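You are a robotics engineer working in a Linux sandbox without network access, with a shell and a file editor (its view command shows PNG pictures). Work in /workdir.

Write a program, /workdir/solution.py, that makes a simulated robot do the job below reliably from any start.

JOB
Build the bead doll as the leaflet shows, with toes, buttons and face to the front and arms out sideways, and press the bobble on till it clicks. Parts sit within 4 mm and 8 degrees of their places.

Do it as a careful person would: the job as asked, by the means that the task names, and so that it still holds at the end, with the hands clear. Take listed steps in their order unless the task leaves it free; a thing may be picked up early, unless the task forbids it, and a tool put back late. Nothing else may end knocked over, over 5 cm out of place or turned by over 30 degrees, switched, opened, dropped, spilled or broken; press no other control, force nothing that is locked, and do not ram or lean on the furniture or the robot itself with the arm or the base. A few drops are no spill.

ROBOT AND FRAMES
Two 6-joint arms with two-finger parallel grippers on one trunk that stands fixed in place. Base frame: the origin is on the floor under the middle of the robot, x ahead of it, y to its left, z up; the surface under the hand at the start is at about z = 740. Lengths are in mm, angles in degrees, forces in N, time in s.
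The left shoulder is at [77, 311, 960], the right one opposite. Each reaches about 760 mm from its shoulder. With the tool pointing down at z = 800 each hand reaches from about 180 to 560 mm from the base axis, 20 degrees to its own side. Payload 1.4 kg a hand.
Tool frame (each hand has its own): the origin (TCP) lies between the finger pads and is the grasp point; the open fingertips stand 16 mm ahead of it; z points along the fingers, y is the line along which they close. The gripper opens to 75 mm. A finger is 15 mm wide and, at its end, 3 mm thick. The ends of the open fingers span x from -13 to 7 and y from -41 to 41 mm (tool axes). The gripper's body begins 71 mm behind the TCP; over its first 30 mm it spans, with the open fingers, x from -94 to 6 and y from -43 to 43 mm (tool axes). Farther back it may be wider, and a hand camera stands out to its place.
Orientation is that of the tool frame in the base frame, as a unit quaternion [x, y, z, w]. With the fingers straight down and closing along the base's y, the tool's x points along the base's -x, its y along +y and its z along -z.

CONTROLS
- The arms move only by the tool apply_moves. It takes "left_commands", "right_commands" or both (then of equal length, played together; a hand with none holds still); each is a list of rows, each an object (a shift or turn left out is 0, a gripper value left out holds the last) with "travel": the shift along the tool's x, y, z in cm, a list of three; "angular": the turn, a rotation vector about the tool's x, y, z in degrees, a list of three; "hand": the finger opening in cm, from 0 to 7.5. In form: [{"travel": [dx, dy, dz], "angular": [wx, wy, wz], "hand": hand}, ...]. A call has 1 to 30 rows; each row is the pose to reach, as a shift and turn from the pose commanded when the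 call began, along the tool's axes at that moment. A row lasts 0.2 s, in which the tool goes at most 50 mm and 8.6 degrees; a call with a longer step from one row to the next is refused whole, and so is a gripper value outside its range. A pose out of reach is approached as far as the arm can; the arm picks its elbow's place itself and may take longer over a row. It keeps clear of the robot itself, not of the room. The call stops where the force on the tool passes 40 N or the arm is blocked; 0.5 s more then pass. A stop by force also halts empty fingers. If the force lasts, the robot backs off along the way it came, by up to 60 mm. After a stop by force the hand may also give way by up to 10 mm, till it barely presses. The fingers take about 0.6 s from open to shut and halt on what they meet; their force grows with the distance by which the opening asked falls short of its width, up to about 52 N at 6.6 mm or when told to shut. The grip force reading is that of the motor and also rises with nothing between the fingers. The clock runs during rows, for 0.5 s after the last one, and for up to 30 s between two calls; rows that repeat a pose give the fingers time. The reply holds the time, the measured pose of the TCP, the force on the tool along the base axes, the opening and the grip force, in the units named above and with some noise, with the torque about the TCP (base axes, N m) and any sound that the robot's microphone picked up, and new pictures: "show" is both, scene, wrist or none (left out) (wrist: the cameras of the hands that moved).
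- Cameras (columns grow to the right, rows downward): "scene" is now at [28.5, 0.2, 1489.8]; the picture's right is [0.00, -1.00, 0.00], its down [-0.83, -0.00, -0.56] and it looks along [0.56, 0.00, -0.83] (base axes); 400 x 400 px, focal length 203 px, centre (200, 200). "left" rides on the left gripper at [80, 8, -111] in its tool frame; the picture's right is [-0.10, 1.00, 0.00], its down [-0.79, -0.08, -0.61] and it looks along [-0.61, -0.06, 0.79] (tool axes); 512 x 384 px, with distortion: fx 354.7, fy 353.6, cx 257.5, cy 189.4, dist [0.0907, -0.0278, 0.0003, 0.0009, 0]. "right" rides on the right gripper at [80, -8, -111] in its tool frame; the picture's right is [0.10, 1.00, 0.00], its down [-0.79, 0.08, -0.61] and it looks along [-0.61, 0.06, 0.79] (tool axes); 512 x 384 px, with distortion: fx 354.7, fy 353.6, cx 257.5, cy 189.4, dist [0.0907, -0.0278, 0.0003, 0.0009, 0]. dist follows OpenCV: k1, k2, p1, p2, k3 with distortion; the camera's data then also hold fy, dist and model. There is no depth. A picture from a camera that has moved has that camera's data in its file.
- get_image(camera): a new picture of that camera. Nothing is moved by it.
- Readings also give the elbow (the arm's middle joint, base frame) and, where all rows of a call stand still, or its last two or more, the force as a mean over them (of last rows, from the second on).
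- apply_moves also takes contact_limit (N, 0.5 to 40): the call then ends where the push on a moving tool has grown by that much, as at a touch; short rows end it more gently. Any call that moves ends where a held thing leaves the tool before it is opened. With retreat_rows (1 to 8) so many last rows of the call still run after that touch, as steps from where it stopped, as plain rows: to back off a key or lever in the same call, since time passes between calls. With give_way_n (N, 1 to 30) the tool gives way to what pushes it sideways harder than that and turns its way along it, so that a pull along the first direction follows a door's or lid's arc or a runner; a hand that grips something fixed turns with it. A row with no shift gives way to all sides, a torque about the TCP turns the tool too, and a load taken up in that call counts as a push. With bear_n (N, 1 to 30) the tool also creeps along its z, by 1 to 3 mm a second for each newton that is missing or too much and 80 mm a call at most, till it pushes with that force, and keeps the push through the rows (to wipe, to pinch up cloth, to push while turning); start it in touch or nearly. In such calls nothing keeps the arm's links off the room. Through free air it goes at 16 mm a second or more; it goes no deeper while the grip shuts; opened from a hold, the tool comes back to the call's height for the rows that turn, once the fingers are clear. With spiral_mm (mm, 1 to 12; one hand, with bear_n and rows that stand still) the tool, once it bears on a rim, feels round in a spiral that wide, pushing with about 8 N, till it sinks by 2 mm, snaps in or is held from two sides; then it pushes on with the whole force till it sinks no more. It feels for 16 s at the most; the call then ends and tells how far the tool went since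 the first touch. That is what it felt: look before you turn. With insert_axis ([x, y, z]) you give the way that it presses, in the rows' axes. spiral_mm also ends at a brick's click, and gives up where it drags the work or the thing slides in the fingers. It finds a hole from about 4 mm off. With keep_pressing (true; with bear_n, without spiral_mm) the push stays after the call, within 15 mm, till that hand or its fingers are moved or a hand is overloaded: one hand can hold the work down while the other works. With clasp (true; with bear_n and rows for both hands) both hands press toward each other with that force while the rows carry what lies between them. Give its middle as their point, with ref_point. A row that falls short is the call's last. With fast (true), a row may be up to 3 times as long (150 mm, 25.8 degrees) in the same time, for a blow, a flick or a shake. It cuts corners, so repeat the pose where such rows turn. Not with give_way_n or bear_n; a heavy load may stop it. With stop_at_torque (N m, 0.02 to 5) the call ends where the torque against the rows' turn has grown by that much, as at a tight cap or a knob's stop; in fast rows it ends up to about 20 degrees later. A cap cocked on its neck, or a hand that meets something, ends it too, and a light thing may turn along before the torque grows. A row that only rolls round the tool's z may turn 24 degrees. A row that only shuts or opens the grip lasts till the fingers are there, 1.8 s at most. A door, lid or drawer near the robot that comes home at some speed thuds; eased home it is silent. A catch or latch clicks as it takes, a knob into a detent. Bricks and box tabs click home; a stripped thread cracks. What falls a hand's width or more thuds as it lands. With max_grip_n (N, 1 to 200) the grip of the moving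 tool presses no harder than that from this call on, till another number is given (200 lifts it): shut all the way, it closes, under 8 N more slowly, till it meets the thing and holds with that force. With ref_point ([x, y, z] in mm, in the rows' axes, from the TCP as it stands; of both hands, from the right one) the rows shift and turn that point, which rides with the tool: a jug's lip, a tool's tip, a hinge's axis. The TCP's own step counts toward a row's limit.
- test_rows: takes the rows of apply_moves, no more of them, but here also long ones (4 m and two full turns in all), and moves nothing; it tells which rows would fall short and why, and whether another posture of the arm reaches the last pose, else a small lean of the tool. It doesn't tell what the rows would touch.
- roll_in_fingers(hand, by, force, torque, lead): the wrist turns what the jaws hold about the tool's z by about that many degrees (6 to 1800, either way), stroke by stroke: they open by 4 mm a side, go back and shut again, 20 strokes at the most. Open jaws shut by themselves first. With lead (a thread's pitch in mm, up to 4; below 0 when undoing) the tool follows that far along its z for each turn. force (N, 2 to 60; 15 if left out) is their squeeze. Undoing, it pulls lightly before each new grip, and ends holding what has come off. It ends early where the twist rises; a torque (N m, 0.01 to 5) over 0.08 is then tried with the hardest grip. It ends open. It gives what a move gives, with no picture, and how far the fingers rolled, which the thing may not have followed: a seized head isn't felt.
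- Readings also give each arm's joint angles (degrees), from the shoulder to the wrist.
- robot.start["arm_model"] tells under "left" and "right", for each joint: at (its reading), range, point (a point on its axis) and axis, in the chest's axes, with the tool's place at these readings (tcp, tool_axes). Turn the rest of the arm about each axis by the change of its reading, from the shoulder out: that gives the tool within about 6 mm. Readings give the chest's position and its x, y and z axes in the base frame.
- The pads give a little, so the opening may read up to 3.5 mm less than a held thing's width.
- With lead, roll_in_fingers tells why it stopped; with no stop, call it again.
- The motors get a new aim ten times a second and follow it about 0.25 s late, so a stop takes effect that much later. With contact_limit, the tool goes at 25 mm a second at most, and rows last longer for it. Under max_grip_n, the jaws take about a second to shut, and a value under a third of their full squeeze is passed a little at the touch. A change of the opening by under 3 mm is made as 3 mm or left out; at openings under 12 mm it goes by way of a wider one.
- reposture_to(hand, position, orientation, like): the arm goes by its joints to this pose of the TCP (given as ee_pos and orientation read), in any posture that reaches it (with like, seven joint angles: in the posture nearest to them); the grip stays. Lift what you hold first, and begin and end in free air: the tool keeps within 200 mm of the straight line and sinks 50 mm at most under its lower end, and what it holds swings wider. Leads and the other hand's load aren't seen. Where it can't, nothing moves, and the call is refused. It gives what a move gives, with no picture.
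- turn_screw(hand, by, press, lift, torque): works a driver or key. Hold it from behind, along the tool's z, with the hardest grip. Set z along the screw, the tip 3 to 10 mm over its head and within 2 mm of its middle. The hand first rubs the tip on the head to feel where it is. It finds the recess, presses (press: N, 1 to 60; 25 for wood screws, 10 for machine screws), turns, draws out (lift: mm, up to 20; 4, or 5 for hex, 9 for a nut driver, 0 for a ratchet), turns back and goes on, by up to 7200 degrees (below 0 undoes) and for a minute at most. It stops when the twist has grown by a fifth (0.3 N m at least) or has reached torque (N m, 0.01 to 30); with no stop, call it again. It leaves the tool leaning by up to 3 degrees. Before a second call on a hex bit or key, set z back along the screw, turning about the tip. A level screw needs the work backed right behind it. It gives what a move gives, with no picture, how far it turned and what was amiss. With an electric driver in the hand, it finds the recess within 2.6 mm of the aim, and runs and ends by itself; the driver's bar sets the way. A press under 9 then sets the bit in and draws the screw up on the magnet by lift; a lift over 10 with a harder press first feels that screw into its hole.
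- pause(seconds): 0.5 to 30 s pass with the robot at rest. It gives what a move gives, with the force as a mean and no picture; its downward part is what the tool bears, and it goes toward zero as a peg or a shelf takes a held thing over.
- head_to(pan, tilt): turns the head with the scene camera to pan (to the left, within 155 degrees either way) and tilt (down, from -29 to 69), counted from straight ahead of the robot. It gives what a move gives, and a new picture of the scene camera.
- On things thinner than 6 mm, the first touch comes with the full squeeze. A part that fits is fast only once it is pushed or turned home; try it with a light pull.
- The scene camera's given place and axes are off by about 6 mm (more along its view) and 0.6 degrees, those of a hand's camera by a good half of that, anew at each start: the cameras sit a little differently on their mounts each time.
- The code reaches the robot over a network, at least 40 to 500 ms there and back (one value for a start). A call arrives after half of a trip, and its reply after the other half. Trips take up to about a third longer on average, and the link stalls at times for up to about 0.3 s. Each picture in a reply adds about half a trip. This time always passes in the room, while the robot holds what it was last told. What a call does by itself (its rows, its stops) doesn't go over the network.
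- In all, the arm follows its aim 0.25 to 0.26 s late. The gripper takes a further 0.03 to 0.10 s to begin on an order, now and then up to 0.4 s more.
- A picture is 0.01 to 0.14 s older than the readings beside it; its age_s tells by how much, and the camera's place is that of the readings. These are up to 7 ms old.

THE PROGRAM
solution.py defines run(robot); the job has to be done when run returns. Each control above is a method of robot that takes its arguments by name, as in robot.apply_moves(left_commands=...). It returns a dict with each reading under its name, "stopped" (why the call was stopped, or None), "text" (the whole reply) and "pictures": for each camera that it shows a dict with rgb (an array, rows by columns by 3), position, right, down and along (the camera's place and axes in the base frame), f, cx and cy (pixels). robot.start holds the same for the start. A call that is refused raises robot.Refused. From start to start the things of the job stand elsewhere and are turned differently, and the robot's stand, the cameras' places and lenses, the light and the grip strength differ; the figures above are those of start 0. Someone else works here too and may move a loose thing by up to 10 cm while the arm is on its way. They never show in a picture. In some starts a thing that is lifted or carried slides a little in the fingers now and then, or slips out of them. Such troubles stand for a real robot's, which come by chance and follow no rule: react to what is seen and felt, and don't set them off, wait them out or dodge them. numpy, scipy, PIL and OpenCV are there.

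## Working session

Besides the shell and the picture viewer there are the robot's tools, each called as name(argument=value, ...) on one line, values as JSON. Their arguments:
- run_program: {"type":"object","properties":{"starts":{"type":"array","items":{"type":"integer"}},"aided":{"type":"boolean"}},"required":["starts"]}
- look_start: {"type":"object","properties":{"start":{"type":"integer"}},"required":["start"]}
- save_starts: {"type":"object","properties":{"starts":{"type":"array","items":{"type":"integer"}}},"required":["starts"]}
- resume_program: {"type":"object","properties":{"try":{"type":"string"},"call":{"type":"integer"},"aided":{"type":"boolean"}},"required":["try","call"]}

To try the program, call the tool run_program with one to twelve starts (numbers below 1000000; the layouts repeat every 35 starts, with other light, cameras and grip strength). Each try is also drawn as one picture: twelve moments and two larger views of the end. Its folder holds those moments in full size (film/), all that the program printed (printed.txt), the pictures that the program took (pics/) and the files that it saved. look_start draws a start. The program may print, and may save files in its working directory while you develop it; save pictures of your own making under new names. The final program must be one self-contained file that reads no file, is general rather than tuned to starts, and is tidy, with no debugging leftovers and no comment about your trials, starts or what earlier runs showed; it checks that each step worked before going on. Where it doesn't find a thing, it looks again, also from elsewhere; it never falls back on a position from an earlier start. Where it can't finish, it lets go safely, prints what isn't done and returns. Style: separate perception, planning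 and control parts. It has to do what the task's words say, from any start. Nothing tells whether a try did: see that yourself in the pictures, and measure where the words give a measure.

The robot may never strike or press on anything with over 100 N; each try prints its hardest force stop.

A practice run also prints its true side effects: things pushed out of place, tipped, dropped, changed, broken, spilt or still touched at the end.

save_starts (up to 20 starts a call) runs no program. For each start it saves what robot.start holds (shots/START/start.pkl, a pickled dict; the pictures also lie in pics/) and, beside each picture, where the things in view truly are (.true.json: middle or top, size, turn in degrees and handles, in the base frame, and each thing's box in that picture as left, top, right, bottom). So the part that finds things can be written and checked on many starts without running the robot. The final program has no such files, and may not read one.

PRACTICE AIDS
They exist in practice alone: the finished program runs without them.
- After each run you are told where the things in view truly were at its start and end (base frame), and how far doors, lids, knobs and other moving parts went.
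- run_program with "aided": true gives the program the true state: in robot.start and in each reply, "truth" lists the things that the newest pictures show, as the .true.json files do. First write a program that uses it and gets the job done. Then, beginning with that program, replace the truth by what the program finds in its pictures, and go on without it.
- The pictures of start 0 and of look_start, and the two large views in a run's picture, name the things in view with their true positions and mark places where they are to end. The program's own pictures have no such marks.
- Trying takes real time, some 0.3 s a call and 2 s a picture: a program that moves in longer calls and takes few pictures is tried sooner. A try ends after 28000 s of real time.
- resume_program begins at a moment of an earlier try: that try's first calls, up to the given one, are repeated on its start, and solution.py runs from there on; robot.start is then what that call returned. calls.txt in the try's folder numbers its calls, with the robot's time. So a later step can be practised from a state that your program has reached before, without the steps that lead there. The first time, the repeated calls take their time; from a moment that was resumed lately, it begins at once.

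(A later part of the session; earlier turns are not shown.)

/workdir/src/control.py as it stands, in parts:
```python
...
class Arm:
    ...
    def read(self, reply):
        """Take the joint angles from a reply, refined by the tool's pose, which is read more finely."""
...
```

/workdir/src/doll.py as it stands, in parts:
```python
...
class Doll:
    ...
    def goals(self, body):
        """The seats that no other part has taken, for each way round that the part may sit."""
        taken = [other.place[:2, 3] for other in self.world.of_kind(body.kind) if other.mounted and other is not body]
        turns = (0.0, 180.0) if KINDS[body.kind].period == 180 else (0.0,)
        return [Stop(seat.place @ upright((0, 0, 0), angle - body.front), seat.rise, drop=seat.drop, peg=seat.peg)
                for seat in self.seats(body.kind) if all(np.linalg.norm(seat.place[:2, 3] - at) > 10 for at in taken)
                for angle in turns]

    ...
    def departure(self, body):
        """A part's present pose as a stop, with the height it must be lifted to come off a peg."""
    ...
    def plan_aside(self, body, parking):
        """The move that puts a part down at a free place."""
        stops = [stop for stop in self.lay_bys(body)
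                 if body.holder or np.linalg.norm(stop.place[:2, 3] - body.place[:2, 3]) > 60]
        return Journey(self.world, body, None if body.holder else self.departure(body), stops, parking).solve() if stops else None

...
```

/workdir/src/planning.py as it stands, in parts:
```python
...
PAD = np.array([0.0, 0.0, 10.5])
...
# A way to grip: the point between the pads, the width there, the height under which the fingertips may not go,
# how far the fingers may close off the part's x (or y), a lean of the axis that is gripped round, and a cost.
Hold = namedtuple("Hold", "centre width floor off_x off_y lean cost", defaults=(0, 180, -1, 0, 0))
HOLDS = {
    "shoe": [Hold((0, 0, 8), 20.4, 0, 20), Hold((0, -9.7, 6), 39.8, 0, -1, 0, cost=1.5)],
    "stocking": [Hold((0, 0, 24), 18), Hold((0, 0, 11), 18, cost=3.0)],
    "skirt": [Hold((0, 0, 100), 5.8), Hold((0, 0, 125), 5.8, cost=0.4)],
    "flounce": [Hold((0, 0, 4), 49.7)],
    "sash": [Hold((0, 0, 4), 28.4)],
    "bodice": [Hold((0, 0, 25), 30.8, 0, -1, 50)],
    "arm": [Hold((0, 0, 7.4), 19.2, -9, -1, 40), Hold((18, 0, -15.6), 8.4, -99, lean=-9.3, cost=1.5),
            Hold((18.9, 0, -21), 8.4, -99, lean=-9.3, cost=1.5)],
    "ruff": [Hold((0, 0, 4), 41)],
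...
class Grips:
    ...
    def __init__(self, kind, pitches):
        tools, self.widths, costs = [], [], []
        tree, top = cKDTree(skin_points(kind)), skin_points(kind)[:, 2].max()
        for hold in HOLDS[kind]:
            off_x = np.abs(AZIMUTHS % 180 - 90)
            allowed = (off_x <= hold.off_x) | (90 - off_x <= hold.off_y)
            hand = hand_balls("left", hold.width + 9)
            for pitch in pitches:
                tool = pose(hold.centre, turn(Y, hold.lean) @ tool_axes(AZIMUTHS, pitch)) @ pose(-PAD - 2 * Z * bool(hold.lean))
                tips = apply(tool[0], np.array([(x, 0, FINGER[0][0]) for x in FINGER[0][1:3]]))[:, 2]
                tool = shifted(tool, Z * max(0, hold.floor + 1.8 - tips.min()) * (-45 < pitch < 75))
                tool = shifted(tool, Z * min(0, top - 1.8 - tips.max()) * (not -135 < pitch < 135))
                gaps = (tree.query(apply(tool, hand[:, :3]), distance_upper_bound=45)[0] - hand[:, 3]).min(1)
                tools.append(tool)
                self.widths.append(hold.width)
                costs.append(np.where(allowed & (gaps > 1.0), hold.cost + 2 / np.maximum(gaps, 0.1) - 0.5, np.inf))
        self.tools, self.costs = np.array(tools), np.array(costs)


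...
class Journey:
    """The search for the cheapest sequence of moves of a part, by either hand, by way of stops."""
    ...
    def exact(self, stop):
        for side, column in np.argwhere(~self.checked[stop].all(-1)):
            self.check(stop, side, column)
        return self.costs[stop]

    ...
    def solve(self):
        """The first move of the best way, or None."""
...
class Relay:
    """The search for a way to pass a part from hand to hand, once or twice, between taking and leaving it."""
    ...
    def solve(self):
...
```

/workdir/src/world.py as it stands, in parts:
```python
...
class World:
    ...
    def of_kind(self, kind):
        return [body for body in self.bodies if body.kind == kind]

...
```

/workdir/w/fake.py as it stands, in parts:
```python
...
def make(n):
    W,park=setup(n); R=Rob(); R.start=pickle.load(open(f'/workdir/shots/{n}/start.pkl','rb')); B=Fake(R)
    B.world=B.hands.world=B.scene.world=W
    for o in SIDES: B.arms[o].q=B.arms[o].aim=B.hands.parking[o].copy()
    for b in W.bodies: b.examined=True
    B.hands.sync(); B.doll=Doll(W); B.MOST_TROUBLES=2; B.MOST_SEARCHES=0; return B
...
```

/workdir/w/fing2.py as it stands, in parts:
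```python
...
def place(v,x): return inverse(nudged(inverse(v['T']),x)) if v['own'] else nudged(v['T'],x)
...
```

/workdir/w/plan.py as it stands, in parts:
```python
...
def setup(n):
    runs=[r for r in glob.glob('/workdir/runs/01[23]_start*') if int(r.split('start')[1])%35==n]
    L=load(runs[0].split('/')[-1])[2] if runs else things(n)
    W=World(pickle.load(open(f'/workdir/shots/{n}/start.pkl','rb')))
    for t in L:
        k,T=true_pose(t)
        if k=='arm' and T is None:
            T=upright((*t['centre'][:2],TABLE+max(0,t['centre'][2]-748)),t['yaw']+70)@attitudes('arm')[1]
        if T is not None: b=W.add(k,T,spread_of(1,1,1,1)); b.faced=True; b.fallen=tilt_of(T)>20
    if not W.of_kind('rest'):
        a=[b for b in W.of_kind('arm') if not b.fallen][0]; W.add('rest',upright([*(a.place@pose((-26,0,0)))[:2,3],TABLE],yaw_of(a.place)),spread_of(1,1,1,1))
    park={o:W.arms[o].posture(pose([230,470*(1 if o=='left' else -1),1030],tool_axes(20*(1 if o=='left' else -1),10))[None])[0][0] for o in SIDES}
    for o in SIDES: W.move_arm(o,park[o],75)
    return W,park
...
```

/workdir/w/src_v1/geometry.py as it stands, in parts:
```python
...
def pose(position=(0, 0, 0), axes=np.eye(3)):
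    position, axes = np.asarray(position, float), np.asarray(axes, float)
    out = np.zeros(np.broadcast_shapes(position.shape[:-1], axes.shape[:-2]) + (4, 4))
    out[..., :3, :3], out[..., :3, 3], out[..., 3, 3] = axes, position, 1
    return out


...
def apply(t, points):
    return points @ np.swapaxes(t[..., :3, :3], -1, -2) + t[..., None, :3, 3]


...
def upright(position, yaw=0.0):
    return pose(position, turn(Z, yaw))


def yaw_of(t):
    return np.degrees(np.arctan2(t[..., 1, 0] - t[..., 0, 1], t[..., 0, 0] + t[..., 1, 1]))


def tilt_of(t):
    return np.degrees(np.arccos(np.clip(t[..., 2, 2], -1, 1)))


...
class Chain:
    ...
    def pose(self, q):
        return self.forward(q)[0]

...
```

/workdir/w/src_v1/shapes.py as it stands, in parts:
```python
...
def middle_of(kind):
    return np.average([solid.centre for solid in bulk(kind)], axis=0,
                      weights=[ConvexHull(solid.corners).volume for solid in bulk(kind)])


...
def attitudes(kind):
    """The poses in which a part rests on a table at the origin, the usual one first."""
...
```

```bash
cd /workdir; cat src/world.py; sed -n 1,220p src/shapes.py
```

```text
from vision import *
# ---- begin
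# ======================================================================================
# Perception, part 2: one Kalman filter for the errors of both arms and the poses of all parts
# ======================================================================================
def spread_of(across, upward, tilt, yaw):
    return np.diag([across, across, upward, tilt, tilt, yaw]) ** 2.0


def own_step(place):
    """The step of a pose along its own axes, for a shift of the room and a turn of it about the origin."""
    back = place[:3, :3].T
    return np.block([[back, -np.radians(back @ skew(place[:3, 3]))], [np.zeros((3, 3)), back]])


class Body:
    """A part. Its pose is in the room's frame, or in the tool's frame while a hand holds it."""

    def __init__(self, kind, slot):
        self.kind, self.slot = kind, slot
        self.place = self.holder = None
        self.mounted = self.fallen = self.aloft = False
        self.width, self.lay, self.troubles, self.corrections = 0.0, np.eye(3), [], 0
        self.forget()

    def forget(self):
        self.faced, self.examined, self.sought = self.kind not in MARKED, False, False
        self.votes = np.zeros(len(YAWS))
        self.seen_from, self.misses = [], 0

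    @property
    def solids(self):
        return SHAPES[self.kind] if self.faced else plain(self.kind)

    @property
    def front(self):
        """The likeliest turn from the part's frame to its front."""
        if self.faced:
            return 0.0
        return YAWS[np.where((YAWS % 180 == 0) | (self.kind != "bodice"), self.votes, -np.inf).argmax()]

    @property
    def confirmed(self):
        """Seen from places far enough apart to rule out a look-alike at another height."""
        return not self.misses and len(self.seen_from) > 1 and np.ptp(self.seen_from, axis=0).max() > 40


class Calibration:
    """Where the tool and the camera of one arm truly are, given its joint readings."""

    BASE, OFFSET, SCALE, SAG, MOUNT, LOCAL = (slice(6 * k, 6 * k + 6) for k in range(6))
    SPREAD = np.array([6, 6, 6, 0.5, 0.8, 0.5, 0.6, 0.8, 0.8, 3.2, 2.4, 2.6, *[0.007] * 6,
                       0, 0.06, 0.1, 0.3, 0.5, 0.5, 2, 2, 4.5, 0.3, 0.3, 0.3, 0.07, 0.07, 0.1, 0.15, 0.15, 0.15])
    USUAL = np.array([20.0, 40.0, 70.0, 50.0, 90.0, 0.0])

    def __init__(self, start, side, first):
        self.chain = Chain(start, side)
        data = start["pictures"][side]
        axes = rotation(rotation_vector(np.c_[data["right"], data["down"], data["along"]]))
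        self.nominal_mount = inverse(self.chain.tool) @ pose(data["position"], axes)
        self.values = np.zeros(len(self.SPREAD))
        self.values[4] = -1.0
        self.slot = slice(first, first + len(self.SPREAD))
        self.q, self.opening = self.chain.home, start[side + "_width"]

    @classmethod
    def covariance(cls):
        """An offset of the wrist's pitch turns the hand about the fingertips more than it shifts them."""
        factor = np.diag(cls.SPREAD)
        factor[0, 9] = 4.0 * cls.SPREAD[9]
        return factor @ factor.T

    def bend(self, q):
        v = self.values
        return v[self.OFFSET] + v[self.SCALE] * (q - self.USUAL) + v[self.SAG] * self.chain.load(q) + v[self.LOCAL]

    def base(self):
        pivot = pose(self.chain.base)
        return nudged(pivot, self.values[self.BASE]) @ inverse(pivot)

    def mount(self):
        return nudged(self.nominal_mount, self.values[self.MOUNT])

    def tool(self, q=None):
        q = self.q if q is None else q
        return self.base() @ self.chain.pose(q + self.bend(q))

    def camera(self):
        return self.tool() @ self.mount()

    def posture(self, tools):
        """The joint readings at which the tool truly has these poses, and their room to the joints' limits."""
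        q, room = self.chain.solve(inverse(self.base()) @ tools)
        near = np.minimum(room, self.chain.room(q) + 10) > 0
        q[near] -= self.bend(q[near] - self.bend(q[near]))
        return q, np.minimum(room, self.chain.room(q))

    def twists(self, camera):
        """How the tool, or the camera, moves in the room with each value: shift at the origin, and turn."""
        def about(points, axes):
            return np.hstack([np.radians(np.cross(points, axes)), axes]).T

        def free(frame):
            axes = frame[:3, :3].T
            return np.hstack([np.hstack([axes, np.zeros((3, 3))]).T, about(frame[:3, 3], axes)])

        base = self.base()
        _, points, axes = self.chain.forward(self.q + self.bend(self.q))
        joints = about(apply(base, points), axes @ base[:3, :3].T)
        return np.hstack([free(base @ pose(self.chain.base)), joints, joints * (self.q - self.USUAL),
                          joints * self.chain.load(self.q), free(self.camera()) * camera, joints])


class World:
    FLOOR = np.diag([0.1, 0.1, 0.1, 0.4, 0.4, 0.4]) ** 2

    def __init__(self, start):
        size = len(Calibration.SPREAD)
        self.arms = {side: Calibration(start, side, k * size) for k, side in enumerate(SIDES)}
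        self.covariance = np.kron(np.eye(2), Calibration.covariance())
        self.bodies = []

    def of_kind(self, kind):
        return [body for body in self.bodies if body.kind == kind]

    def held_by(self, side):
        return next((body for body in self.bodies if body.holder == side), None)

    def pose_of(self, body):
        return body.place if body.holder is None else self.arms[body.holder].tool() @ body.place

    def add(self, kind, place, spread):
        size = len(self.covariance)
        self.covariance = np.pad(self.covariance, (0, 6))
        self.bodies.append(Body(kind, slice(size, size + 6)))
        self.put(self.bodies[-1], place, spread)
        return self.bodies[-1]

    def put(self, body, place, spread, holder=None):
        """Forget what was known of a part's pose. The spread is along the room's axes."""
        body.place, body.holder = place, holder
        self.covariance[body.slot] = self.covariance[:, body.slot] = 0
        self.loosen([body], spread)

    def remove(self, body):
        self.bodies.remove(body)
        keep = np.delete(np.arange(len(self.covariance)), body.slot)
        self.covariance = self.covariance[np.ix_(keep, keep)]
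        for number, other in enumerate(self.bodies[::-1]):
            other.slot = slice(len(keep) - 6 * number - 6, len(keep) - 6 * number)

    def loosen(self, bodies, spread, frame=None):
        """Some parts may have moved as one, about the first one's origin or along the axes of a frame."""
        frame = pose(self.pose_of(bodies[0])[:3, 3]) if frame is None else frame
        slope = np.zeros((len(self.covariance), 6))
        for body in bodies:
            slope[body.slot] = own_step(inverse(frame) @ self.pose_of(body))
        self.covariance += slope @ spread @ slope.T

    def transfer(self, body, holder):
        """A hand takes a part, or lets it go, without moving it."""
        side, place = holder or body.holder, self.pose_of(body)
        change = np.eye(len(self.covariance))
        change[body.slot, self.arms[side].slot] = (-1 if holder else 1) * own_step(place) @ self.arms[side].twists(False)
        self.covariance = change @ self.covariance @ change.T
        body.place, body.holder = inverse(self.arms[side].tool()) @ place if holder else place, holder

    def constrain(self, misfit, bodies, tolerances):
        """Take in that a function of these parts' poses is zero, within the tolerances."""
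        now, slope = misfit(*[body.place for body in bodies]), np.zeros((len(tolerances), len(self.covariance)))
        for body in bodies:
            for column, step in enumerate(np.eye(6) * 0.01, body.slot.start):
                places = [nudged(other.place, step) if other is body else other.place for other in bodies]
                slope[:, column] = (misfit(*places) - now) / 0.01
        gain = np.linalg.solve(slope @ self.covariance @ slope.T + np.diag(tolerances) ** 2, slope @ self.covariance).T
        self.correct(-gain @ now)
        self.covariance -= gain @ (slope @ self.covariance)

    def correct(self, change):
        for arm in self.arms.values():
            arm.values += change[arm.slot]
        for body in self.bodies:
            body.place = nudged(body.place, change[body.slot])

    def spin(self, body, angle, doubt):
        """Turn a part's frame about its axis, to where its front has been found."""
        change = np.eye(len(self.covariance))
        change[body.slot, body.slot] = np.kron(np.eye(2), turn(Z, -angle))
        body.place, self.covariance = body.place @ upright((0, 0, 0), angle), change @ self.covariance @ change.T
        last = body.slot.stop - 1
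        self.covariance[last] = self.covariance[:, last] = 0
        self.covariance[last, last] = doubt ** 2

    def move_arm(self, side, q, opening):
        """The arm is at a new posture: the part of its error that no model explains has changed a little."""
        arm = self.arms[side]
        kept = np.exp(-(np.linalg.norm(q - arm.q) / 35) ** 1.3)
        local = np.arange(len(self.covariance))[arm.slot][arm.LOCAL]
        arm.values[arm.LOCAL] *= kept
        self.covariance[local] *= kept
        self.covariance[:, local] *= kept
        self.covariance[local, local] += (1 - kept ** 2) * arm.SPREAD[arm.LOCAL] ** 2
        arm.q, arm.opening = q, opening

    def slope(self, side, place, holder=None, slot=None):
        """How a pose seen by a camera changes with the state, as a step along its own axes."""
        to_own = own_step(place)
        slope = np.zeros((6, len(self.covariance)))
        slope[:, self.arms[side].slot] -= to_own @ self.arms[side].twists(True)
        if holder is not None:
            slope[:, self.arms[holder].slot] += to_own @ self.arms[holder].twists(False)
        if slot is not None:
            slope[:, slot] += np.eye(6)
        return slope

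    def expect(self, side, body):
        """A part's pose in a camera's frame, and its slope. A body of None stands for that hand's fingers."""
        if body is None:
            place, slope = self.arms[side].tool(), self.slope(side, self.arms[side].tool(), side)
        else:
            place, slope = self.pose_of(body), self.slope(side, self.pose_of(body), body.holder, body.slot)
        return inverse(self.arms[side].camera()) @ place, slope

    def spread_seen(self, side, body):
        place, slope = self.expect(side, body)
        return place, slope @ self.covariance @ slope.T + self.FLOOR

    def surprise(self, side, body, fit):
        """Squared Mahalanobis distance between a fit and what was expected."""
        place, spread = self.spread_seen(side, body)
        step = step_between(place, fit.place)
        return step @ np.linalg.solve(np.eye(6) + fit.information @ spread, fit.information @ step)

    def absorb(self, side, body, fit):
        """Update the state with a fit, relinearising once."""
        soften = np.linalg.inv(np.eye(6) + fit.information @ self.FLOOR)
        information, pull = soften @ fit.information, soften @ fit.pull
        done = np.zeros(len(self.covariance))
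        for _ in range(2):
            place, slope = self.expect(side, body)
            gain = self.covariance @ slope.T @ np.linalg.inv(information @ slope @ self.covariance @ slope.T + np.eye(6))
            change = gain @ (pull + information @ (step_between(place, fit.linearised) + slope @ done)) - done
            done += change
            self.correct(change)
        self.covariance -= gain @ (information @ slope @ self.covariance)
        self.covariance = (self.covariance + self.covariance.T) / 2
from geometry import *
from functools import lru_cache
from collections import namedtuple
from scipy.spatial import ConvexHull
# ---- begin
# ======================================================================================
# Shapes: every part is a few convex solids. Its hole runs along z and its front faces -y.
# ======================================================================================
TABLE = 740.0

# A paint is given against the table top, by how magenta, how warm and how bright it is (see log_colour),
# followed by the spread of each. Rivals are paints that are easily mistaken for it.
PAINTS = {
    "red": (0.5, 0.28, -0.6, 0.15, 0.13, 0.5), "auburn": (0.16, 0.32, -0.6, 0.075, 0.12, 0.45),
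    "walnut": (0.08, -0.045, -0.85, 0.035, 0.085, 0.35), "white": (0.05, -0.14, 0.2, 0.028, 0.05, 0.45),
    "pink": (0.34, -0.05, 0.0, 0.095, 0.075, 0.42), "purple": (0.51, -0.36, -0.35, 0.125, 0.09, 0.45),
    "skin": (0.066, 0.025, 0.0, 0.025, 0.05, 0.38), "green": (-0.32, -0.28, -0.45, 0.12, 0.075, 0.45),
    "teal": (-0.27, -0.65, -0.45, 0.12, 0.17, 0.45), "yellow": (-0.36, 0.42, -0.2, 0.14, 0.15, 0.42),
    "beech": (-0.007, 0.05, -0.25, 0.04, 0.055, 0.4), "black": (0.04, -0.28, -1.4, 0.06, 0.14, 0.5),
    "hole": (0.1, -0.2, -1.5, 0.6, 0.6, 0.65), "rose": (0.3, 0.04, -0.2, 0.14, 0.1, 0.5),
    "limb": (0.066, 0.025, -0.1, 0.028, 0.05, 0.38), "table": (0.0, 0.0, 0.0, 0.021, 0.04, 0.32),
}
RIVALS = {"purple": "pink", "pink": "purple", "red": "pink", "limb": "walnut"}
PAINT_NAMES = list(PAINTS)
PAINT_TABLE = np.array(list(PAINTS.values()), np.float32)
BEVELS = unit(np.array([d for d in np.ndindex(3, 3, 3) if d != (1, 1, 1)]) - 1.0)


class Solid:
    """A convex solid of one paint. A mark is a small spot that shows which way a part faces."""

    def __init__(self, paint, corners, mark=False):
        self.paint, self.corners, self.mark = PAINT_NAMES.index(paint), np.asarray(corners, float), mark
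        self.planes = np.unique(np.round(ConvexHull(self.corners).equations, 4), axis=0).astype(np.float32)
        self.centre = (self.corners.min(0) + self.corners.max(0)) / 2
        self.radius = np.linalg.norm(self.corners - self.centre, axis=1).max()

    def hit(self, origin, rays):
        """Distance along each ray to the solid, infinite where it misses."""
        found = np.full(len(rays), np.inf)
        offset = self.centre - origin
        near = np.flatnonzero(offset @ offset - (rays @ offset) ** 2 < self.radius ** 2)
        if len(near):
            slope = rays[near].astype(np.float32) @ self.planes[:, :3].T
            depth = -(self.planes[:, :3] @ origin + self.planes[:, 3]).astype(np.float32)
            with np.errstate(divide="ignore", invalid="ignore"):
                crossing = depth / slope
            enter = np.where(slope < 0, crossing, 0).max(1)
            found[near] = np.where(enter < np.where(slope >= 0, crossing, np.inf).min(1), enter, np.inf)
        return found

    def skin(self, spacing):
        """Points strewn over the surface."""
        low, high = self.corners.min(0), self.corners.max(0)
        grid = np.stack(np.meshgrid(*[np.linspace(a, b, int((b - a) / spacing) + 2) for a, b in zip(low, high)]), -1)
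        grid = grid.reshape(-1, 3)
        height = grid @ self.planes[:, :3].T + self.planes[:, 3]
        gap = height.max(1)
        points = (grid - gap[:, None] * self.planes[height.argmax(1), :3])[np.abs(gap) < 0.6 * spacing]
        return np.vstack([self.corners, points])


def lathe(profile, at=(0, 0, 0), sides=32, arc=None):
    a = np.radians(np.linspace(0, 360, sides, endpoint=False) if arc is None else np.linspace(*arc, sides))
    return np.vstack([np.c_[r * np.cos(a), r * np.sin(a), np.full(sides, z)] for r, z in profile]) + at


def ball(radius, at, low=-0.99, high=0.99, sides=24, rings=11):
    a = np.linspace(np.arcsin(low), np.arcsin(high), rings)
    return lathe(zip(np.cos(a), np.sin(a)), sides=sides) * radius + at


def block(low, high):
    return np.array([np.where(pick, high, low) for pick in np.ndindex(2, 2, 2)], float)


def peg(radius, foot, top, x=0.0):
    return Solid("beech", lathe([(radius, foot), (radius, top - 3.5), (0.7, top)], (x, 0, 0), 16))


def hole(height, radius=3.4, x=0.0):
    return Solid("hole", lathe([(radius, height - 0.15), (radius, height + 0.15)], (x, 0, 0), 16))


def limb(a, b, radius):
    return Solid("limb", np.vstack([ball(radius, end, sides=12, rings=7) for end in (a, b)]))


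def spot(paint, size, radius, angle, height):
    """A mark on a round part, at an angle from its front."""
    return Solid(paint, apply(upright((0, 0, height), angle), ball(size, (0, -radius, 0), sides=10, rings=5)), True)


def part_shapes():
    both = (-1, 1)
    petals = np.radians(np.arange(30, 390, 60))
    return {
        "plinth": [Solid("walnut", lathe([(54.8, 0), (54.8, 8.1)], sides=48)),
                   Solid("walnut", lathe([(50.1, 8.1), (50.1, 14.4), (48.7, 15.2)], sides=48)),
                   *[peg(2.9, 15.2, 85, 15 * s) for s in both]],
        "rest": [Solid("walnut", block((-64.3, -24.4, 0), (64.3, 24.4, 9))),
                 *[Solid("beech", lathe([(4.45, 9), (4.45, 51.4)], (26 * s, 0, 0), 16)) for s in both],
                 *[peg(2.6, 51.4, 65, 26 * s) for s in both]],
        "shoe": [Solid("red", lathe([(10.2, 0), (10.2, 12.7), (8.7, 14.1)])),
                 Solid("red", ball((9.5, 12.2, 7.4), (0, -17.5, 3.8), low=-0.5)), hole(14.1, 3.6),
                 spot("yellow", (2.8, 2.8, 1.5), 18.4, 0, 11.7)],
        "stocking": [Solid("white", lathe([(9, 0), (9, 34.4), (8.4, 35)], sides=24)), hole(35), hole(0),
                     *[Solid("black", lathe([(9.1, z), (9.1, z + 3.4)], sides=24)) for z in (3.3, 11.3, 19.3, 27.3)]],
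        "skirt": [Solid("teal", lathe([(28.75, 0), (28.75, 11.3), (19.9, 39), (16.7, 39.9)])), peg(2.9, 39.9, 175),
                  Solid("white", lathe([(29.05, 3.2), (29.05, 7.2)])),
                  *[spot("white", (2, 1.2, 2), 24.9 - 1.1 * np.cos(a), face + 11.3 * np.sin(a), 24 + 4.9 * np.cos(a))
                    for a in petals for face in (0, 180)]],
        "flounce": [Solid("pink", lathe([(24.85, 0), (24.85, 7.5), (15.2, 14.3), (11.4, 14.6)])), hole(14.6, 4)],
        "sash": [Solid("yellow", lathe([(14.2, 0), (14.2, 6.8), (12.7, 8.2)])), hole(8.2)],
        "bodice": [Solid("purple", lathe([(13.1, 0), (15.25, 14.6), (15.4, 32.3), (12.7, 35.2)])),
                   Solid("purple", block((-31, -4.45, 13.8), (31, 4.45, 19.3))), hole(35.2),
                   *[peg(2.6, 19.3, 34.1, 27 * s) for s in both],
                   *[spot("white", 2.1, r, 0, z) for r, z in ((14, 8.8), (15, 17.7), (15, 26.6))]],
        "arm": [Solid("purple", ball(9.6, (0, 0, 7.4), -0.77, 0.77)), hole(14.8, 3.2), hole(0, 3.2),
                limb((11.1, 0, 5.3), (16.5, 0, -6.5), 4.2), limb((16.5, 0, -6.5), (20.5, 0, -30.8), 4.2),
                Solid("limb", ball(5.3, (20.6, 0, -32.5), sides=16, rings=7))],
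        "ruff": [Solid("white", lathe([(18.9, 0), (20.6, 4.7), (19.2, 6.9)])), hole(6.9)],
        "head": [Solid("skin", ball(19, (0, 0, 15.8), -0.83, 0.84, 32, 13)), hole(31.7),
                 *[spot("black", (1.7, 1.3, 2.2), 18.4, 19 * s, 17.2) for s in both],
                 *[spot("rose", 1.9, 18.3, 32 * s, 12) for s in both], spot("red", (3, 1.2, 1.3), 17.6, 0, 9.3)],
        "wig": [Solid("auburn", lathe([(22.4, 18.2), (18.9, 27), (11.8, 33.3)])),
                Solid("auburn", lathe([(24, 0), (22.4, 18.2)], sides=22, arc=(-24, 204))), hole(33.3),
                *[Solid("auburn", ball((2.7, 2.7, 9.6), (20.4 * s, -11.7, 9.1), sides=12, rings=7)) for s in both]],
        "hat": [Solid("green", lathe([(27, 0), (27, 1.8), (14.5, 4)])),
                Solid("green", lathe([(14.5, 1.8), (14.5, 13.3), (12.4, 15.5)])),
                Solid("yellow", lathe([(15.1, 2), (15.1, 7.5)])), hole(15.5)],
        "bobble": [Solid("red", ball(9.7, (0, 0, 8.5), -0.875, 0.995, 32, 13))],
    }


SHAPES = part_shapes()

# How many there are of each kind, the paints of its bulk, and the turn after which it looks the same again
# (0: any). Kinds that are easily told apart come first.
Kind = namedtuple("Kind", "count paints period")
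KINDS = {
    "skirt": Kind(1, ("teal",), 180), "hat": Kind(1, ("green", "yellow"), 0), "wig": Kind(1, ("auburn",), 360),
    "bodice": Kind(1, ("purple",), 360), "plinth": Kind(1, ("walnut",), 180), "flounce": Kind(1, ("pink",), 0),
    "sash": Kind(1, ("yellow",), 0), "shoe": Kind(2, ("red",), 360), "bobble": Kind(1, ("red",), 0),
    "ruff": Kind(1, ("white",), 0), "stocking": Kind(2, ("white", "black"), 0), "head": Kind(1, ("skin",), 360),
    "rest": Kind(1, ("walnut",), 180), "arm": Kind(2, ("purple", "limb"), 360),
}
MARKED = ("plinth", "skirt", "bodice", "head", "wig")
SHAPED = ("wig", "bodice", "shoe", "rest", "arm")
YAWS = np.arange(0.0, 360.0, 4.0)
POST = 51.4


@lru_cache(None)
def bulk(kind):
    return [solid for solid in SHAPES[kind] if PAINT_NAMES[solid.paint] in KINDS[kind].paints and not solid.mark]


@lru_cache(None)
def plain(kind):
    """What can be fitted of a part while it is not known which way it faces."""
    return bulk(kind) if kind in ("plinth", "skirt") else [solid for solid in SHAPES[kind] if not solid.mark]


@lru_cache(None)
def middle_of(kind):
    return np.average([solid.centre for solid in bulk(kind)], axis=0,
                      weights=[ConvexHull(solid.corners).volume for solid in bulk(kind)])


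@lru_cache(None)
def attitudes(kind):
    """The poses in which a part rests on a table at the origin, the usual one first."""
    found = [pose(Z * POST * (kind == "arm"))]
    if kind in ("plinth", "rest"):
        return found
    planes = ConvexHull(np.vstack([solid.corners for solid in SHAPES[kind] if not solid.mark])).equations
    heights = -(planes[:, :3] @ middle_of(kind) + planes[:, 3])
    feet = middle_of(kind) + heights[:, None] * planes[:, :3]
    stable = (feet @ planes[:, :3].T + planes[:, 3]).max(1) < 0.1
    for plane in planes[stable][np.argsort(heights[stable])]:
        ups = np.array([place[2, :3] for place in found])
        if kind in SHAPED:
            apart = np.arccos(np.clip(ups @ -plane[:3], -1, 1))
        else:
            apart = np.abs(np.arccos(ups[:, 2]) - np.arccos(np.clip(-plane[2], -1, 1)))
        if apart.min() > 0.75 and -plane[3] < 50:
            axes = Rotation.align_vectors([Z], [-plane[:3]])[0].as_matrix()
            found.append(pose(-plane[3] * Z - axes @ middle_of(kind) * [1, 1, 0], axes))
    return found


@lru_cache(None)
def skin_points(kind):
    spacing = 7.0 if kind in ("plinth", "rest") else 3.5
    points = np.vstack([solid.skin(spacing if solid.radius > 45 else 3.5) for solid in SHAPES[kind] if not solid.mark])
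    return points[np.sort(np.unique(np.round(points / 3.0), axis=0, return_index=True)[1])]


# The hand, in the tool's frame. A finger is given by sections: z, x from, x to, y from, y to.
OPEN = 75.0
FINGER = ((15.7, -6.0, 5.8, 0.0, 2.9), (-11.1, -29.5, 5.8, 0.75, 7.2), (-62.0, -76.0, 6.2, 4.15, 27.3))
CAMERA_BOX = {"left": (87.0, 8.0, -120.0), "right": (87.0, -8.0, -120.0)}


def finger_corners(lower, upper):
    return np.array([(x, y, section[0]) for section in (lower, upper) for x in section[1:3] for y in section[3:]])


@lru_cache(64)
def finger_shape(opening):
    return [Solid("black", (finger_corners(*FINGER[i:i + 2]) + Y * opening / 2) * [1, sign, 1])
            for sign in (-1, 1) for i in (0, 1)]


@lru_cache(64)
def palm_shape(opening):
    half = opening / 2 + 28
    return [Solid("black", block((-97, -half, -84), (9, half, -66))),
            Solid("black", lathe([(30, -200), (30, -84)], (-44, 0, 0), 12))]
```

```bash
cd /workdir; sed -i 's/b.fallen=tilt_of(T)>20/b.fallen=bool(tilt_of(T)>20)/' w/plan.py; export OMP_NUM_THREADS=1 OPENBLAS_NUM_THREADS=1; (timeout 550 python w/fake.py 3 4 1 7 > w/f1.txt 2>&1 &  timeout 550 python w/fake.py 8 9 20 23 > w/f2.txt 2>&1; wait); tail -n 20 w/f1.txt w/f2.txt
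```

```text
==> w/f1.txt <==
3 t134 looks 277 shoe:L* skir:Ll bodi:R* arm:R=Ll(8) arm:Ll arm:R=Ll(8) arm:Ll noview head:R* wig:L* !there is no free way for the left arm wig:L* wig:L* []
4 t36 looks 233 skir:Ll bodi:R* arm:L=Rl(8) arm:Rl arm:L bobb:R* []
Giving up: there is no way to put the arm aside.
1 t10 looks 65 skir:Ll arm:NONE !there is no way to put the arm aside arm:NONE !there is no way to put the arm aside arm:NONE !there is no way to put the arm aside ['flounce', 'sash', 'bodice', 'arm', 'ruff', 'head', 'wig', 'hat', 'bobble']
Giving up: there is no way to put the arm aside.
7 t11 looks 64 skir:Ll arm:NONE !there is no way to put the arm aside arm:NONE !there is no way to put the arm aside arm:NONE !there is no way to put the arm aside ['flounce', 'sash', 'bodice', 'arm', 'ruff', 'head', 'wig', 'hat', 'bobble']

==> w/f2.txt <==
Giving up: no way was found to move the arm.
8 t52 looks 143 shoe:R* skir:Ll arm:L=Rl(8) arm:Rl arm:NONE !no way was found to move the arm arm:NONE !no way was found to move the arm arm:NONE !no way was found to move the arm ['arm', 'ruff', 'head', 'wig', 'hat', 'bobble']
Giving up: no way was found to move the arm.
9 t40 looks 125 skir:Ll bodi:R* arm:NONE !no way was found to move the arm arm:NONE !no way was found to move the arm arm:NONE !no way was found to move the arm ['arm', 'ruff', 'head', 'wig', 'hat', 'bobble']
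Giving up: no way was found to move the arm.
20 t49 looks 125 skir:Ll arm:NONE hat:R* !no way was found to move the arm arm:NONE !no way was found to move the arm arm:NONE !no way was found to move the arm arm:NONE !no way was found to move the arm ['arm', 'ruff', 'head', 'wig', 'hat', 'bobble']
23 t46 looks 214 noview noview skir:Ll arm:R arm:NONE !no way was found to move the arm arm:Ll=R(15) arm:R=Ll(10) arm:Ll []
```

```bash
cd /workdir; cat w/tr.py; cat > w/armdbg.py <<'E'
import sys; sys.path.insert(0,'/workdir/w')
from fake import *
np.set_printoptions(precision=1,suppress=True,linewidth=200)
def upto(n,kind):
    B=make(n); D=B.doll; W=B.world
    for step in STEPS:
        if step.kind==kind: break
        for b in W.of_kind(step.kind):
            b.place=D.goals(b)[0].place; b.mounted=True; b.fallen=False
    return B
if __name__=='__main__':
  for n in map(int,sys.argv[1:]):
    B=upto(n,'arm' ); D=B.doll; W=B.world
    print('layout',n,'plinth',D.plinth.place[:2,3],round(yaw_of(D.plinth.place)),'rest',W.of_kind('rest')[0].place[:2,3],round(yaw_of(W.of_kind('rest')[0].place)))
    for b in W.of_kind('arm'):
        J=Journey(W,b,D.departure(b),D.goals(b),B.hands.parking)
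        s=J.exact(J.start); nc=len(J.tools)//3
        print(' arm',b.place[:3,3],round(yaw_of(b.place)),round(tilt_of(b.place)),'start',[[int(np.isfinite(s[k,h*nc:(h+1)*nc]).sum()) for h in range(3)] for k in range(2)],
          'goals',[[[int(np.isfinite(J.exact(g)[k,h*nc:(h+1)*nc]).sum()) for h in range(3)] for k in range(2)] for g in J.goals])
        t=time.time(); m=J.solve(); print('   direct',m and round(m.cost,1),end=' '); m=Relay(J).solve(); print('relay',m and round(m.cost,1),f'{time.time()-t:.0f}s')
E
export OMP_NUM_THREADS=1 OPENBLAS_NUM_THREADS=1; python w/armdbg.py 8 9 20 23 1 7 31
```

```text
import sys; sys.path.insert(0,'/workdir/src'); sys.path.insert(0,'/workdir/w')
from world import *
from truth import things
import pickle,time
np.set_printoptions(precision=2,suppress=True,linewidth=200)
KIND={'doll plinth':'plinth','doll shoe':'shoe','striped doll stocking':'stocking','hat bobble':'bobble','arm rest':'rest'}
OFF={'shoe':(0,9.5),'arm':(-8.5,0)}
def true_pose(t):
    k=KIND.get(t['name'],t['name'].replace('doll ',''))
    if k not in SHAPES or 'yaw' not in t: return None,None
    if t.get('tilt',0)>8: return k,None
    T=upright([*t['centre'][:2],t['foot_top_z'][0]],t['yaw'])@pose([*OFF.get(k,(0,0)),0])
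    if k=='arm': T[2,3]=t['foot_top_z'][1]-15.6
    return k,T
def load(run):
    d=pickle.load(open(f'/workdir/runs/{run}/log.pkl','rb')); n=int(run.split('start')[1])%35
    if isinstance(d,tuple): st,log=d
    else:
        st=pickle.load(open(f'/workdir/shots/{n}/start.pkl','rb')); log=[]
        from control import Arm
        class R: start=st
        A={s:Arm(R,s) for s in SIDES}
        for (t0,a),(t1,b) in zip(d,d[1:]):
            if t0=='pause':
                s=list(b['pictures'])[0]; A[s].read(a); log.append((s,A[s].q.copy(),75.,b['pictures'][s],b['truth']))
    L=things(n)
    for l in log:
        for t in (l[4] or []):
            if 'size' in t and not any(a['name']==t['name'] and np.linalg.norm(np.array(a['centre'])-t['centre'])<25 for a in L if 'centre' in a): L.append(t)
    return st,log,L
if __name__=='__main__':
  stats={}; 
  for run in sys.argv[1:]:
    st,log,L=load(run); W=World(st); t0=time.time()
    white={s:np.median(np.vstack([table_colour(l[3]['rgb']) for l in log if l[0]==s][:10]),0) for s in SIDES}
    for t in L:
        k,T=true_pose(t)
        if T is not None: b=W.add(k,T,spread_of(0.6,0.1 if k!='arm' else .7,0.1 if k!='arm' else 1.5,0.6)); b.faced=True; b.T=T
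    sur=[]; Q={}; inn=[]
    for i,(s,q,w,p,_) in enumerate(log):
        W.move_arm(s,q,w); pic=Picture(p,white[s]); w=round(w)
        f=Fit(pic,*W.spread_seen(s,None),finger_shape(w),[(W.expect(s,None)[0],palm_shape(w))])
        if f.quality>.5: W.absorb(s,None,f)
        c0=W.arms[s].tool(); n=0
        for b in sorted(W.bodies,key=lambda b:'skirt flounce hat bodice wig shoe sash bobble plinth ruff stocking rest head arm'.split().index(b.kind)):
            cam=inverse(W.arms[s].camera()); pl=cam@b.place
            if pl[2,3]<30 or not pic.holds(pic.project(pl[:3,3]),-60): continue
            oth=[(cam@W.arms[s].tool(),finger_shape(w)+palm_shape(w))]+[(cam@o.place,o.solids) for o in W.bodies if o is not b]
            f=Fit(pic,*W.spread_seen(s,b),b.solids,oth)
            if f.count<15: continue
            Q.setdefault(b.kind,[]).append(f.quality)
            if f.quality>.45:
                z=W.surprise(s,b,f); sur.append(z)
                if z<40: W.absorb(s,b,f); n+=1
        if n>2:
            inn.append(step_between(c0,W.arms[s].tool()))
            cam=inverse(W.arms[s].camera()); sh=[(cam@W.arms[s].tool(),finger_shape(w)+palm_shape(w))]+[(cam@o.place,o.solids) for o in W.bodies]
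            uv=np.stack(np.meshgrid(np.arange(1,512,2),np.arange(1,384,2)),-1); r=pic.rays(uv); d,o,pa=cast(sh,r); C=inverse(cam); rw=r@C[:3,:3].T; P=C[:3,3]+rw*((740-C[2,3])/rw[:,2:])
            pa[(o<0)&(rw[:,2]<0)&(np.linalg.norm(P[:,:2]-W.of_kind('plinth')[0].place[:2,3],axis=1)<150)&(P[:,0]>240)]=PAINT_NAMES.index('table'); pa[o==0]=-1
            pa=pa.reshape(192,256); im=cv2.GaussianBlur(pic.image,(0,0),.7)[1::2,1::2]
            for k in set(pa.ravel())-{-1}:
                m=cv2.erode((pa==k).astype(np.uint8),np.ones((3,3)))>0; v=im[m]
                if len(v): stats.setdefault(PAINT_NAMES[k],[]).append(v[np.random.permutation(len(v))[:150]])
    inn=np.array(inn); print(run,len(log),'t',round(time.time()-t0,1),'surprise',np.percentile(sur,[50,90,99]),'innov rms late',np.sqrt((inn[len(inn)//3:]**2).mean(0)))
    print('  Q',{k:np.percentile(v,[10,50]).round(2).tolist() for k,v in Q.items()})
    print('  err',np.abs([step_between(b.T,b.place) for b in W.bodies]).max(0))
    for s in SIDES: A=W.arms[s]; print('  home',step_between(A.chain.tool,A.tool(A.chain.home)),A.chain.home)
    for s in SIDES: print('  ',W.arms[s].values[:12],W.arms[s].values[12:18]*100,W.arms[s].values[19:27])
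  pickle.dump({k:np.vstack(v) for k,v in stats.items()},open('/workdir/w/colstats.pkl','wb'))
layout 8 plinth [510.  54.] -44 rest [625.  106.8] -46
 arm [643.1  88.1 791.4] -46 0 start [[20, 0, 0], [0, 0, 0]] goals [[[40, 69, 80], [9, 31, 35]], [[0, 2, 4], [0, 20, 24]]]
   direct None relay 8.7 0s
 arm [608.9 123.9 791.4] 134 0 start [[34, 14, 16], [0, 0, 0]] goals [[[40, 69, 80], [9, 31, 35]], [[0, 2, 4], [0, 20, 24]]]
   direct 1.7 relay 13.3 1s
layout 9 plinth [463.  26.] -56 rest [582.  87.] -55
 arm [560.8 -41.4 750.3] -36 96 start [[0, 0, 0], [0, 0, 0]] goals [[[39, 76, 86], [3, 33, 36]], [[0, 6, 11], [15, 37, 40]]]
   direct None relay None 0s
 arm [567.9 107.  791.4] 125 0 start [[39, 12, 14], [1, 0, 1]] goals [[[39, 76, 86], [3, 33, 36]], [[0, 6, 11], [15, 37, 40]]]
   direct 1.6 relay 9.4 0s
layout 20 plinth [458.  32.] -68 rest [573.6 141.7] 115
 arm [589.9  -3.6 750.3] 142 96 start [[0, 0, 0], [0, 0, 0]] goals [[[50, 72, 77], [0, 29, 32]], [[0, 11, 18], [25, 43, 47]]]
   direct None relay None 0s
 arm [562.6 165.3 791.4] 115 0 start [[49, 19, 18], [0, 0, 0]] goals [[[50, 72, 77], [0, 29, 32]], [[0, 11, 18], [25, 43, 47]]]
   direct 1.6 relay 13.2 1s
layout 23 plinth [430.  -6.] -15 rest [631.  52.] -98
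 arm [627.2  27.4 791.4] -98 0 start [[3, 0, 0], [7, 4, 5]] goals [[[41, 75, 86], [58, 58, 63]], [[0, 8, 13], [0, 22, 27]]]
   direct 2.5 relay 8.8 0s
 arm [633.8  76.6 791.4] 82 0 start [[6, 4, 5], [3, 0, 0]] goals [[[41, 75, 86], [58, 58, 63]], [[0, 8, 13], [0, 22, 27]]]
   direct 3.4 relay 8.8 0s
layout 1 plinth [504.  31.] -101 rest [654. -33.] -88
 arm [ 545.7 -106.8  764.3] 38 96 start [[0, 0, 0], [6, 7, 10]] goals [[[32, 46, 48], [0, 7, 10]], [[0, 26, 29], [40, 52, 60]]]
   direct None relay 8.7 1s
 arm [653.3  -7.5 791.4] 92 0 start [[4, 2, 3], [3, 0, 0]] goals [[[32, 46, 48], [0, 7, 10]], [[0, 26, 29], [40, 52, 60]]]
   direct 3.4 relay 9.6 0s
layout 7 plinth [463. 126.] -54 rest [576. 190.] -61
 arm [495.4  -4.5 755.3] 3 96 start [[3, 7, 10], [3, 18, 20]] goals [[[46, 74, 81], [0, 17, 20]], [[0, 14, 21], [8, 29, 33]]]
   direct None relay 8.0 1s
 arm [563.1 211.6 791.4] 119 0 start [[63, 18, 18], [0, 0, 0]] goals [[[46, 74, 81], [0, 17, 20]], [[0, 14, 21], [8, 29, 32]]]
   direct 1.7 relay 13.2 0s
layout 31 plinth [459.  75.] -55 rest [498. 191.] -34
 arm [562.9 -17.3 750.3] 19 96 start [[0, 0, 0], [0, 0, 0]] goals [[[41, 74, 80], [2, 22, 25]], [[0, 9, 15], [13, 34, 38]]]
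   direct None relay None 0s
 arm [478.  205.2 791.4] 146 0 start [[67, 19, 19], [1, 1, 2]] goals [[[41, 74, 81], [2, 22, 25]], [[0, 9, 15], [13, 34, 38]]]
   direct 1.7 relay 9.7 0s
```

```bash
cd /workdir; python - <<'E'
import re
p='src/planning.py'; s=open(p).read()
s=s.replace('''# how far the fingers may close off the part's x (or y), a lean of the axis that is gripped round, and a cost.
Hold = namedtuple("Hold", "centre width floor off_x off_y lean cost", defaults=(0, 180, -1, 0, 0))''','''# how far the fingers may close off the part's x (or y), a lean of the axis that is gripped round, how far the
# fingers stay back, and a cost.
Hold = namedtuple("Hold", "centre width floor off_x off_y lean back cost", defaults=(0, 180, -1, 0, 0, 0))''')
s=s.replace('''    "arm": [Hold((0, 0, 7.4), 19.2, -9, -1, 40), Hold((18, 0, -15.6), 8.4, -99, lean=-9.3, cost=1.5),
            Hold((18.9, 0, -21), 8.4, -99, lean=-9.3, cost=1.5)],''','''    "arm": [Hold((0, 0, 7.4), 19.2, -9, -1, 40), Hold((0, 0, 7.4), 14.8, -99, 0, lean=90, back=1, cost=1.5),
            Hold((18, 0, -15.6), 8.4, -99, lean=-9.3, back=2, cost=1.5),
            Hold((18.9, 0, -21), 8.4, -99, lean=-9.3, back=2, cost=1.5),
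            Hold((18.2, 0, -17), 8.4, -99, 20, lean=-9.3, back=4.5, cost=5.0)],''')
s=s.replace("@ pose(-PAD - 2 * Z * bool(hold.lean))","@ pose(-PAD - hold.back * Z)")
open(p,'w').write(s)
E
cat > w/armdbg2.py <<'E'
from armdbg import *
print([ (round(tilt_of(a)),a[:3,3].round(1)) for a in attitudes('arm')])
for n in map(int,sys.argv[1:]):
    B=upto(n,'arm' ); D=B.doll; W=B.world
    b=[b for b in W.of_kind('arm') if b.fallen][0]; c=apply(b.place,middle_of('arm')[None])[0]; z=b.place[2,3]-attitudes('arm')[1][2,3]
    for att in (1,2):
      for yaw in range(0,360,45):
        b.place=upright((*c[:2],z),yaw)@attitudes('arm')[att]
        J=Journey(W,b,D.departure(b),D.goals(b),B.hands.parking)
        s=J.exact(J.start); nh=len(HOLDS['arm']); nc=len(J.tools)//nh
        out=[]
        for g in D.goals(b):
            J=Journey(W,b,D.departure(b),[g],B.hands.parking); m=J.solve(); r=Relay(J).solve(); out.append((m and round(float(m.cost),1), r and round(float(r.cost),1)))
        b.lay=b.place[:3,:3]; a=D.plan_aside(b,B.hands.parking)
        print(n,att,yaw,[[int(np.isfinite(s[k,h*nc:(h+1)*nc]).sum()) for h in range(nh)] for k in range(2)],out,'aside',a and round(float(a.cost),1),flush=True)
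E
export OMP_NUM_THREADS=1 OPENBLAS_NUM_THREADS=1; cd w; (python armdbg2.py 20 > f1.txt 2>&1 & python armdbg2.py 1 > f2.txt 2>&1; wait); cat f1.txt f2.txt
```

```text
[(0, array([ 0. ,  0. , 51.4])), (96, array([-5.2,  6.8, 10.3])), (96, array([-5.2, -6.8, 10.3])), (62, array([-8.1,  0.2,  6.1])), (62, array([-8.1, -0.2,  6.1]))]
20 1 0 [[0, 2, 0, 0, 0], [0, 0, 0, 0, 0]] [(None, 14.7), (None, 10.4)] aside 4.9
20 1 45 [[0, 0, 0, 0, 0], [0, 0, 0, 0, 0]] [(None, None), (None, None)] aside None
20 1 90 [[0, 0, 0, 0, 0], [0, 2, 0, 0, 0]] [(None, 9.2), (None, 15.1)] aside 4.8
20 1 135 [[0, 2, 0, 0, 0], [0, 0, 0, 0, 0]] [(None, 11.4), (None, None)] aside 5.0
20 1 180 [[0, 0, 0, 0, 1], [0, 0, 0, 0, 0]] [(None, 18.3), (None, 19.4)] aside 9.5
20 1 225 [[0, 0, 0, 0, 0], [0, 2, 0, 0, 0]] [(None, None), (None, 15.7)] aside 4.8
20 1 270 [[0, 0, 0, 0, 0], [0, 1, 0, 0, 0]] [(None, 12.8), (None, 16.6)] aside 5.3
20 1 315 [[0, 0, 0, 0, 0], [0, 0, 0, 0, 0]] [(None, None), (None, None)] aside None
20 2 0 [[0, 0, 0, 0, 0], [0, 2, 0, 0, 0]] [(None, 9.2), (None, 12.7)] aside 4.7
20 2 45 [[0, 0, 0, 0, 0], [0, 1, 0, 0, 0]] [(None, 9.9), (None, 13.5)] aside 5.4
20 2 90 [[0, 0, 0, 0, 0], [0, 0, 0, 0, 0]] [(None, None), (None, None)] aside None
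20 2 135 [[0, 0, 0, 0, 0], [0, 0, 0, 0, 0]] [(None, None), (None, None)] aside None
20 2 180 [[0, 0, 0, 0, 0], [0, 0, 0, 0, 1]] [(None, 11.1), (None, 18.4)] aside 9.6
20 2 225 [[0, 0, 0, 0, 0], [0, 2, 0, 0, 0]] [(None, None), (None, 12.8)] aside 4.8
20 2 270 [[0, 2, 0, 0, 0], [0, 0, 0, 0, 0]] [(None, 11.7), (None, 9.3)] aside 4.7
20 2 315 [[0, 0, 0, 0, 0], [0, 0, 0, 0, 0]] [(None, None), (None, None)] aside None
[(0, array([ 0. ,  0. , 51.4])), (96, array([-5.2,  6.8, 10.3])), (96, array([-5.2, -6.8, 10.3])), (62, array([-8.1,  0.2,  6.1])), (62, array([-8.1, -0.2,  6.1]))]
1 1 0 [[1, 2, 0, 1, 0], [3, 3, 5, 7, 0]] [(None, 8.6), (None, 9.3)] aside 4.7
1 1 45 [[0, 0, 0, 0, 0], [8, 4, 8, 12, 0]] [(None, 8.5), (None, 13.8)] aside 4.6
1 1 90 [[1, 0, 0, 2, 1], [6, 4, 11, 15, 4]] [(None, 8.4), (9.3, 9.2)] aside 4.7
1 1 135 [[0, 0, 4, 5, 5], [4, 7, 13, 19, 10]] [(None, 8.5), (6.3, 13.4)] aside 4.9
1 1 180 [[0, 2, 0, 0, 0], [0, 4, 10, 10, 8]] [(None, 16.7), (8.7, 14.9)] aside 4.6
1 1 225 [[0, 0, 1, 1, 1], [0, 4, 20, 22, 22]] [(None, 9.0), (4.8, 9.5)] aside 4.6
1 1 270 [[0, 0, 8, 8, 3], [0, 1, 24, 25, 17]] [(None, 15.1), (5.1, 8.1)] aside 4.9
1 1 315 [[6, 0, 7, 7, 0], [4, 0, 24, 27, 12]] [(None, 14.8), (None, 8.2)] aside 5.6
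1 2 0 [[0, 0, 0, 0, 0], [8, 4, 8, 8, 0]] [(None, 22.8), (None, 9.0)] aside 4.6
1 2 45 [[1, 0, 7, 8, 2], [4, 0, 16, 19, 3]] [(None, 8.4), (None, 13.9)] aside 5.1
1 2 90 [[0, 0, 6, 9, 8], [3, 0, 23, 27, 12]] [(None, 8.4), (None, 8.3)] aside 5.7
1 2 135 [[0, 1, 1, 2, 1], [0, 4, 14, 15, 12]] [(5.5, 8.7), (None, 14.7)] aside 4.7
1 2 180 [[0, 0, 0, 0, 0], [0, 5, 12, 13, 15]] [(4.7, 17.5), (None, 11.3)] aside 4.6
1 2 225 [[0, 0, 0, 4, 2], [0, 3, 14, 15, 12]] [(None, None), (None, 11.3)] aside 4.6
1 2 270 [[7, 0, 0, 1, 0], [4, 6, 13, 17, 9]] [(None, 14.1), (None, 8.5)] aside 4.8
1 2 315 [[1, 1, 0, 0, 0], [4, 5, 10, 11, 2]] [(None, 15.0), (None, 8.7)] aside 4.6
```

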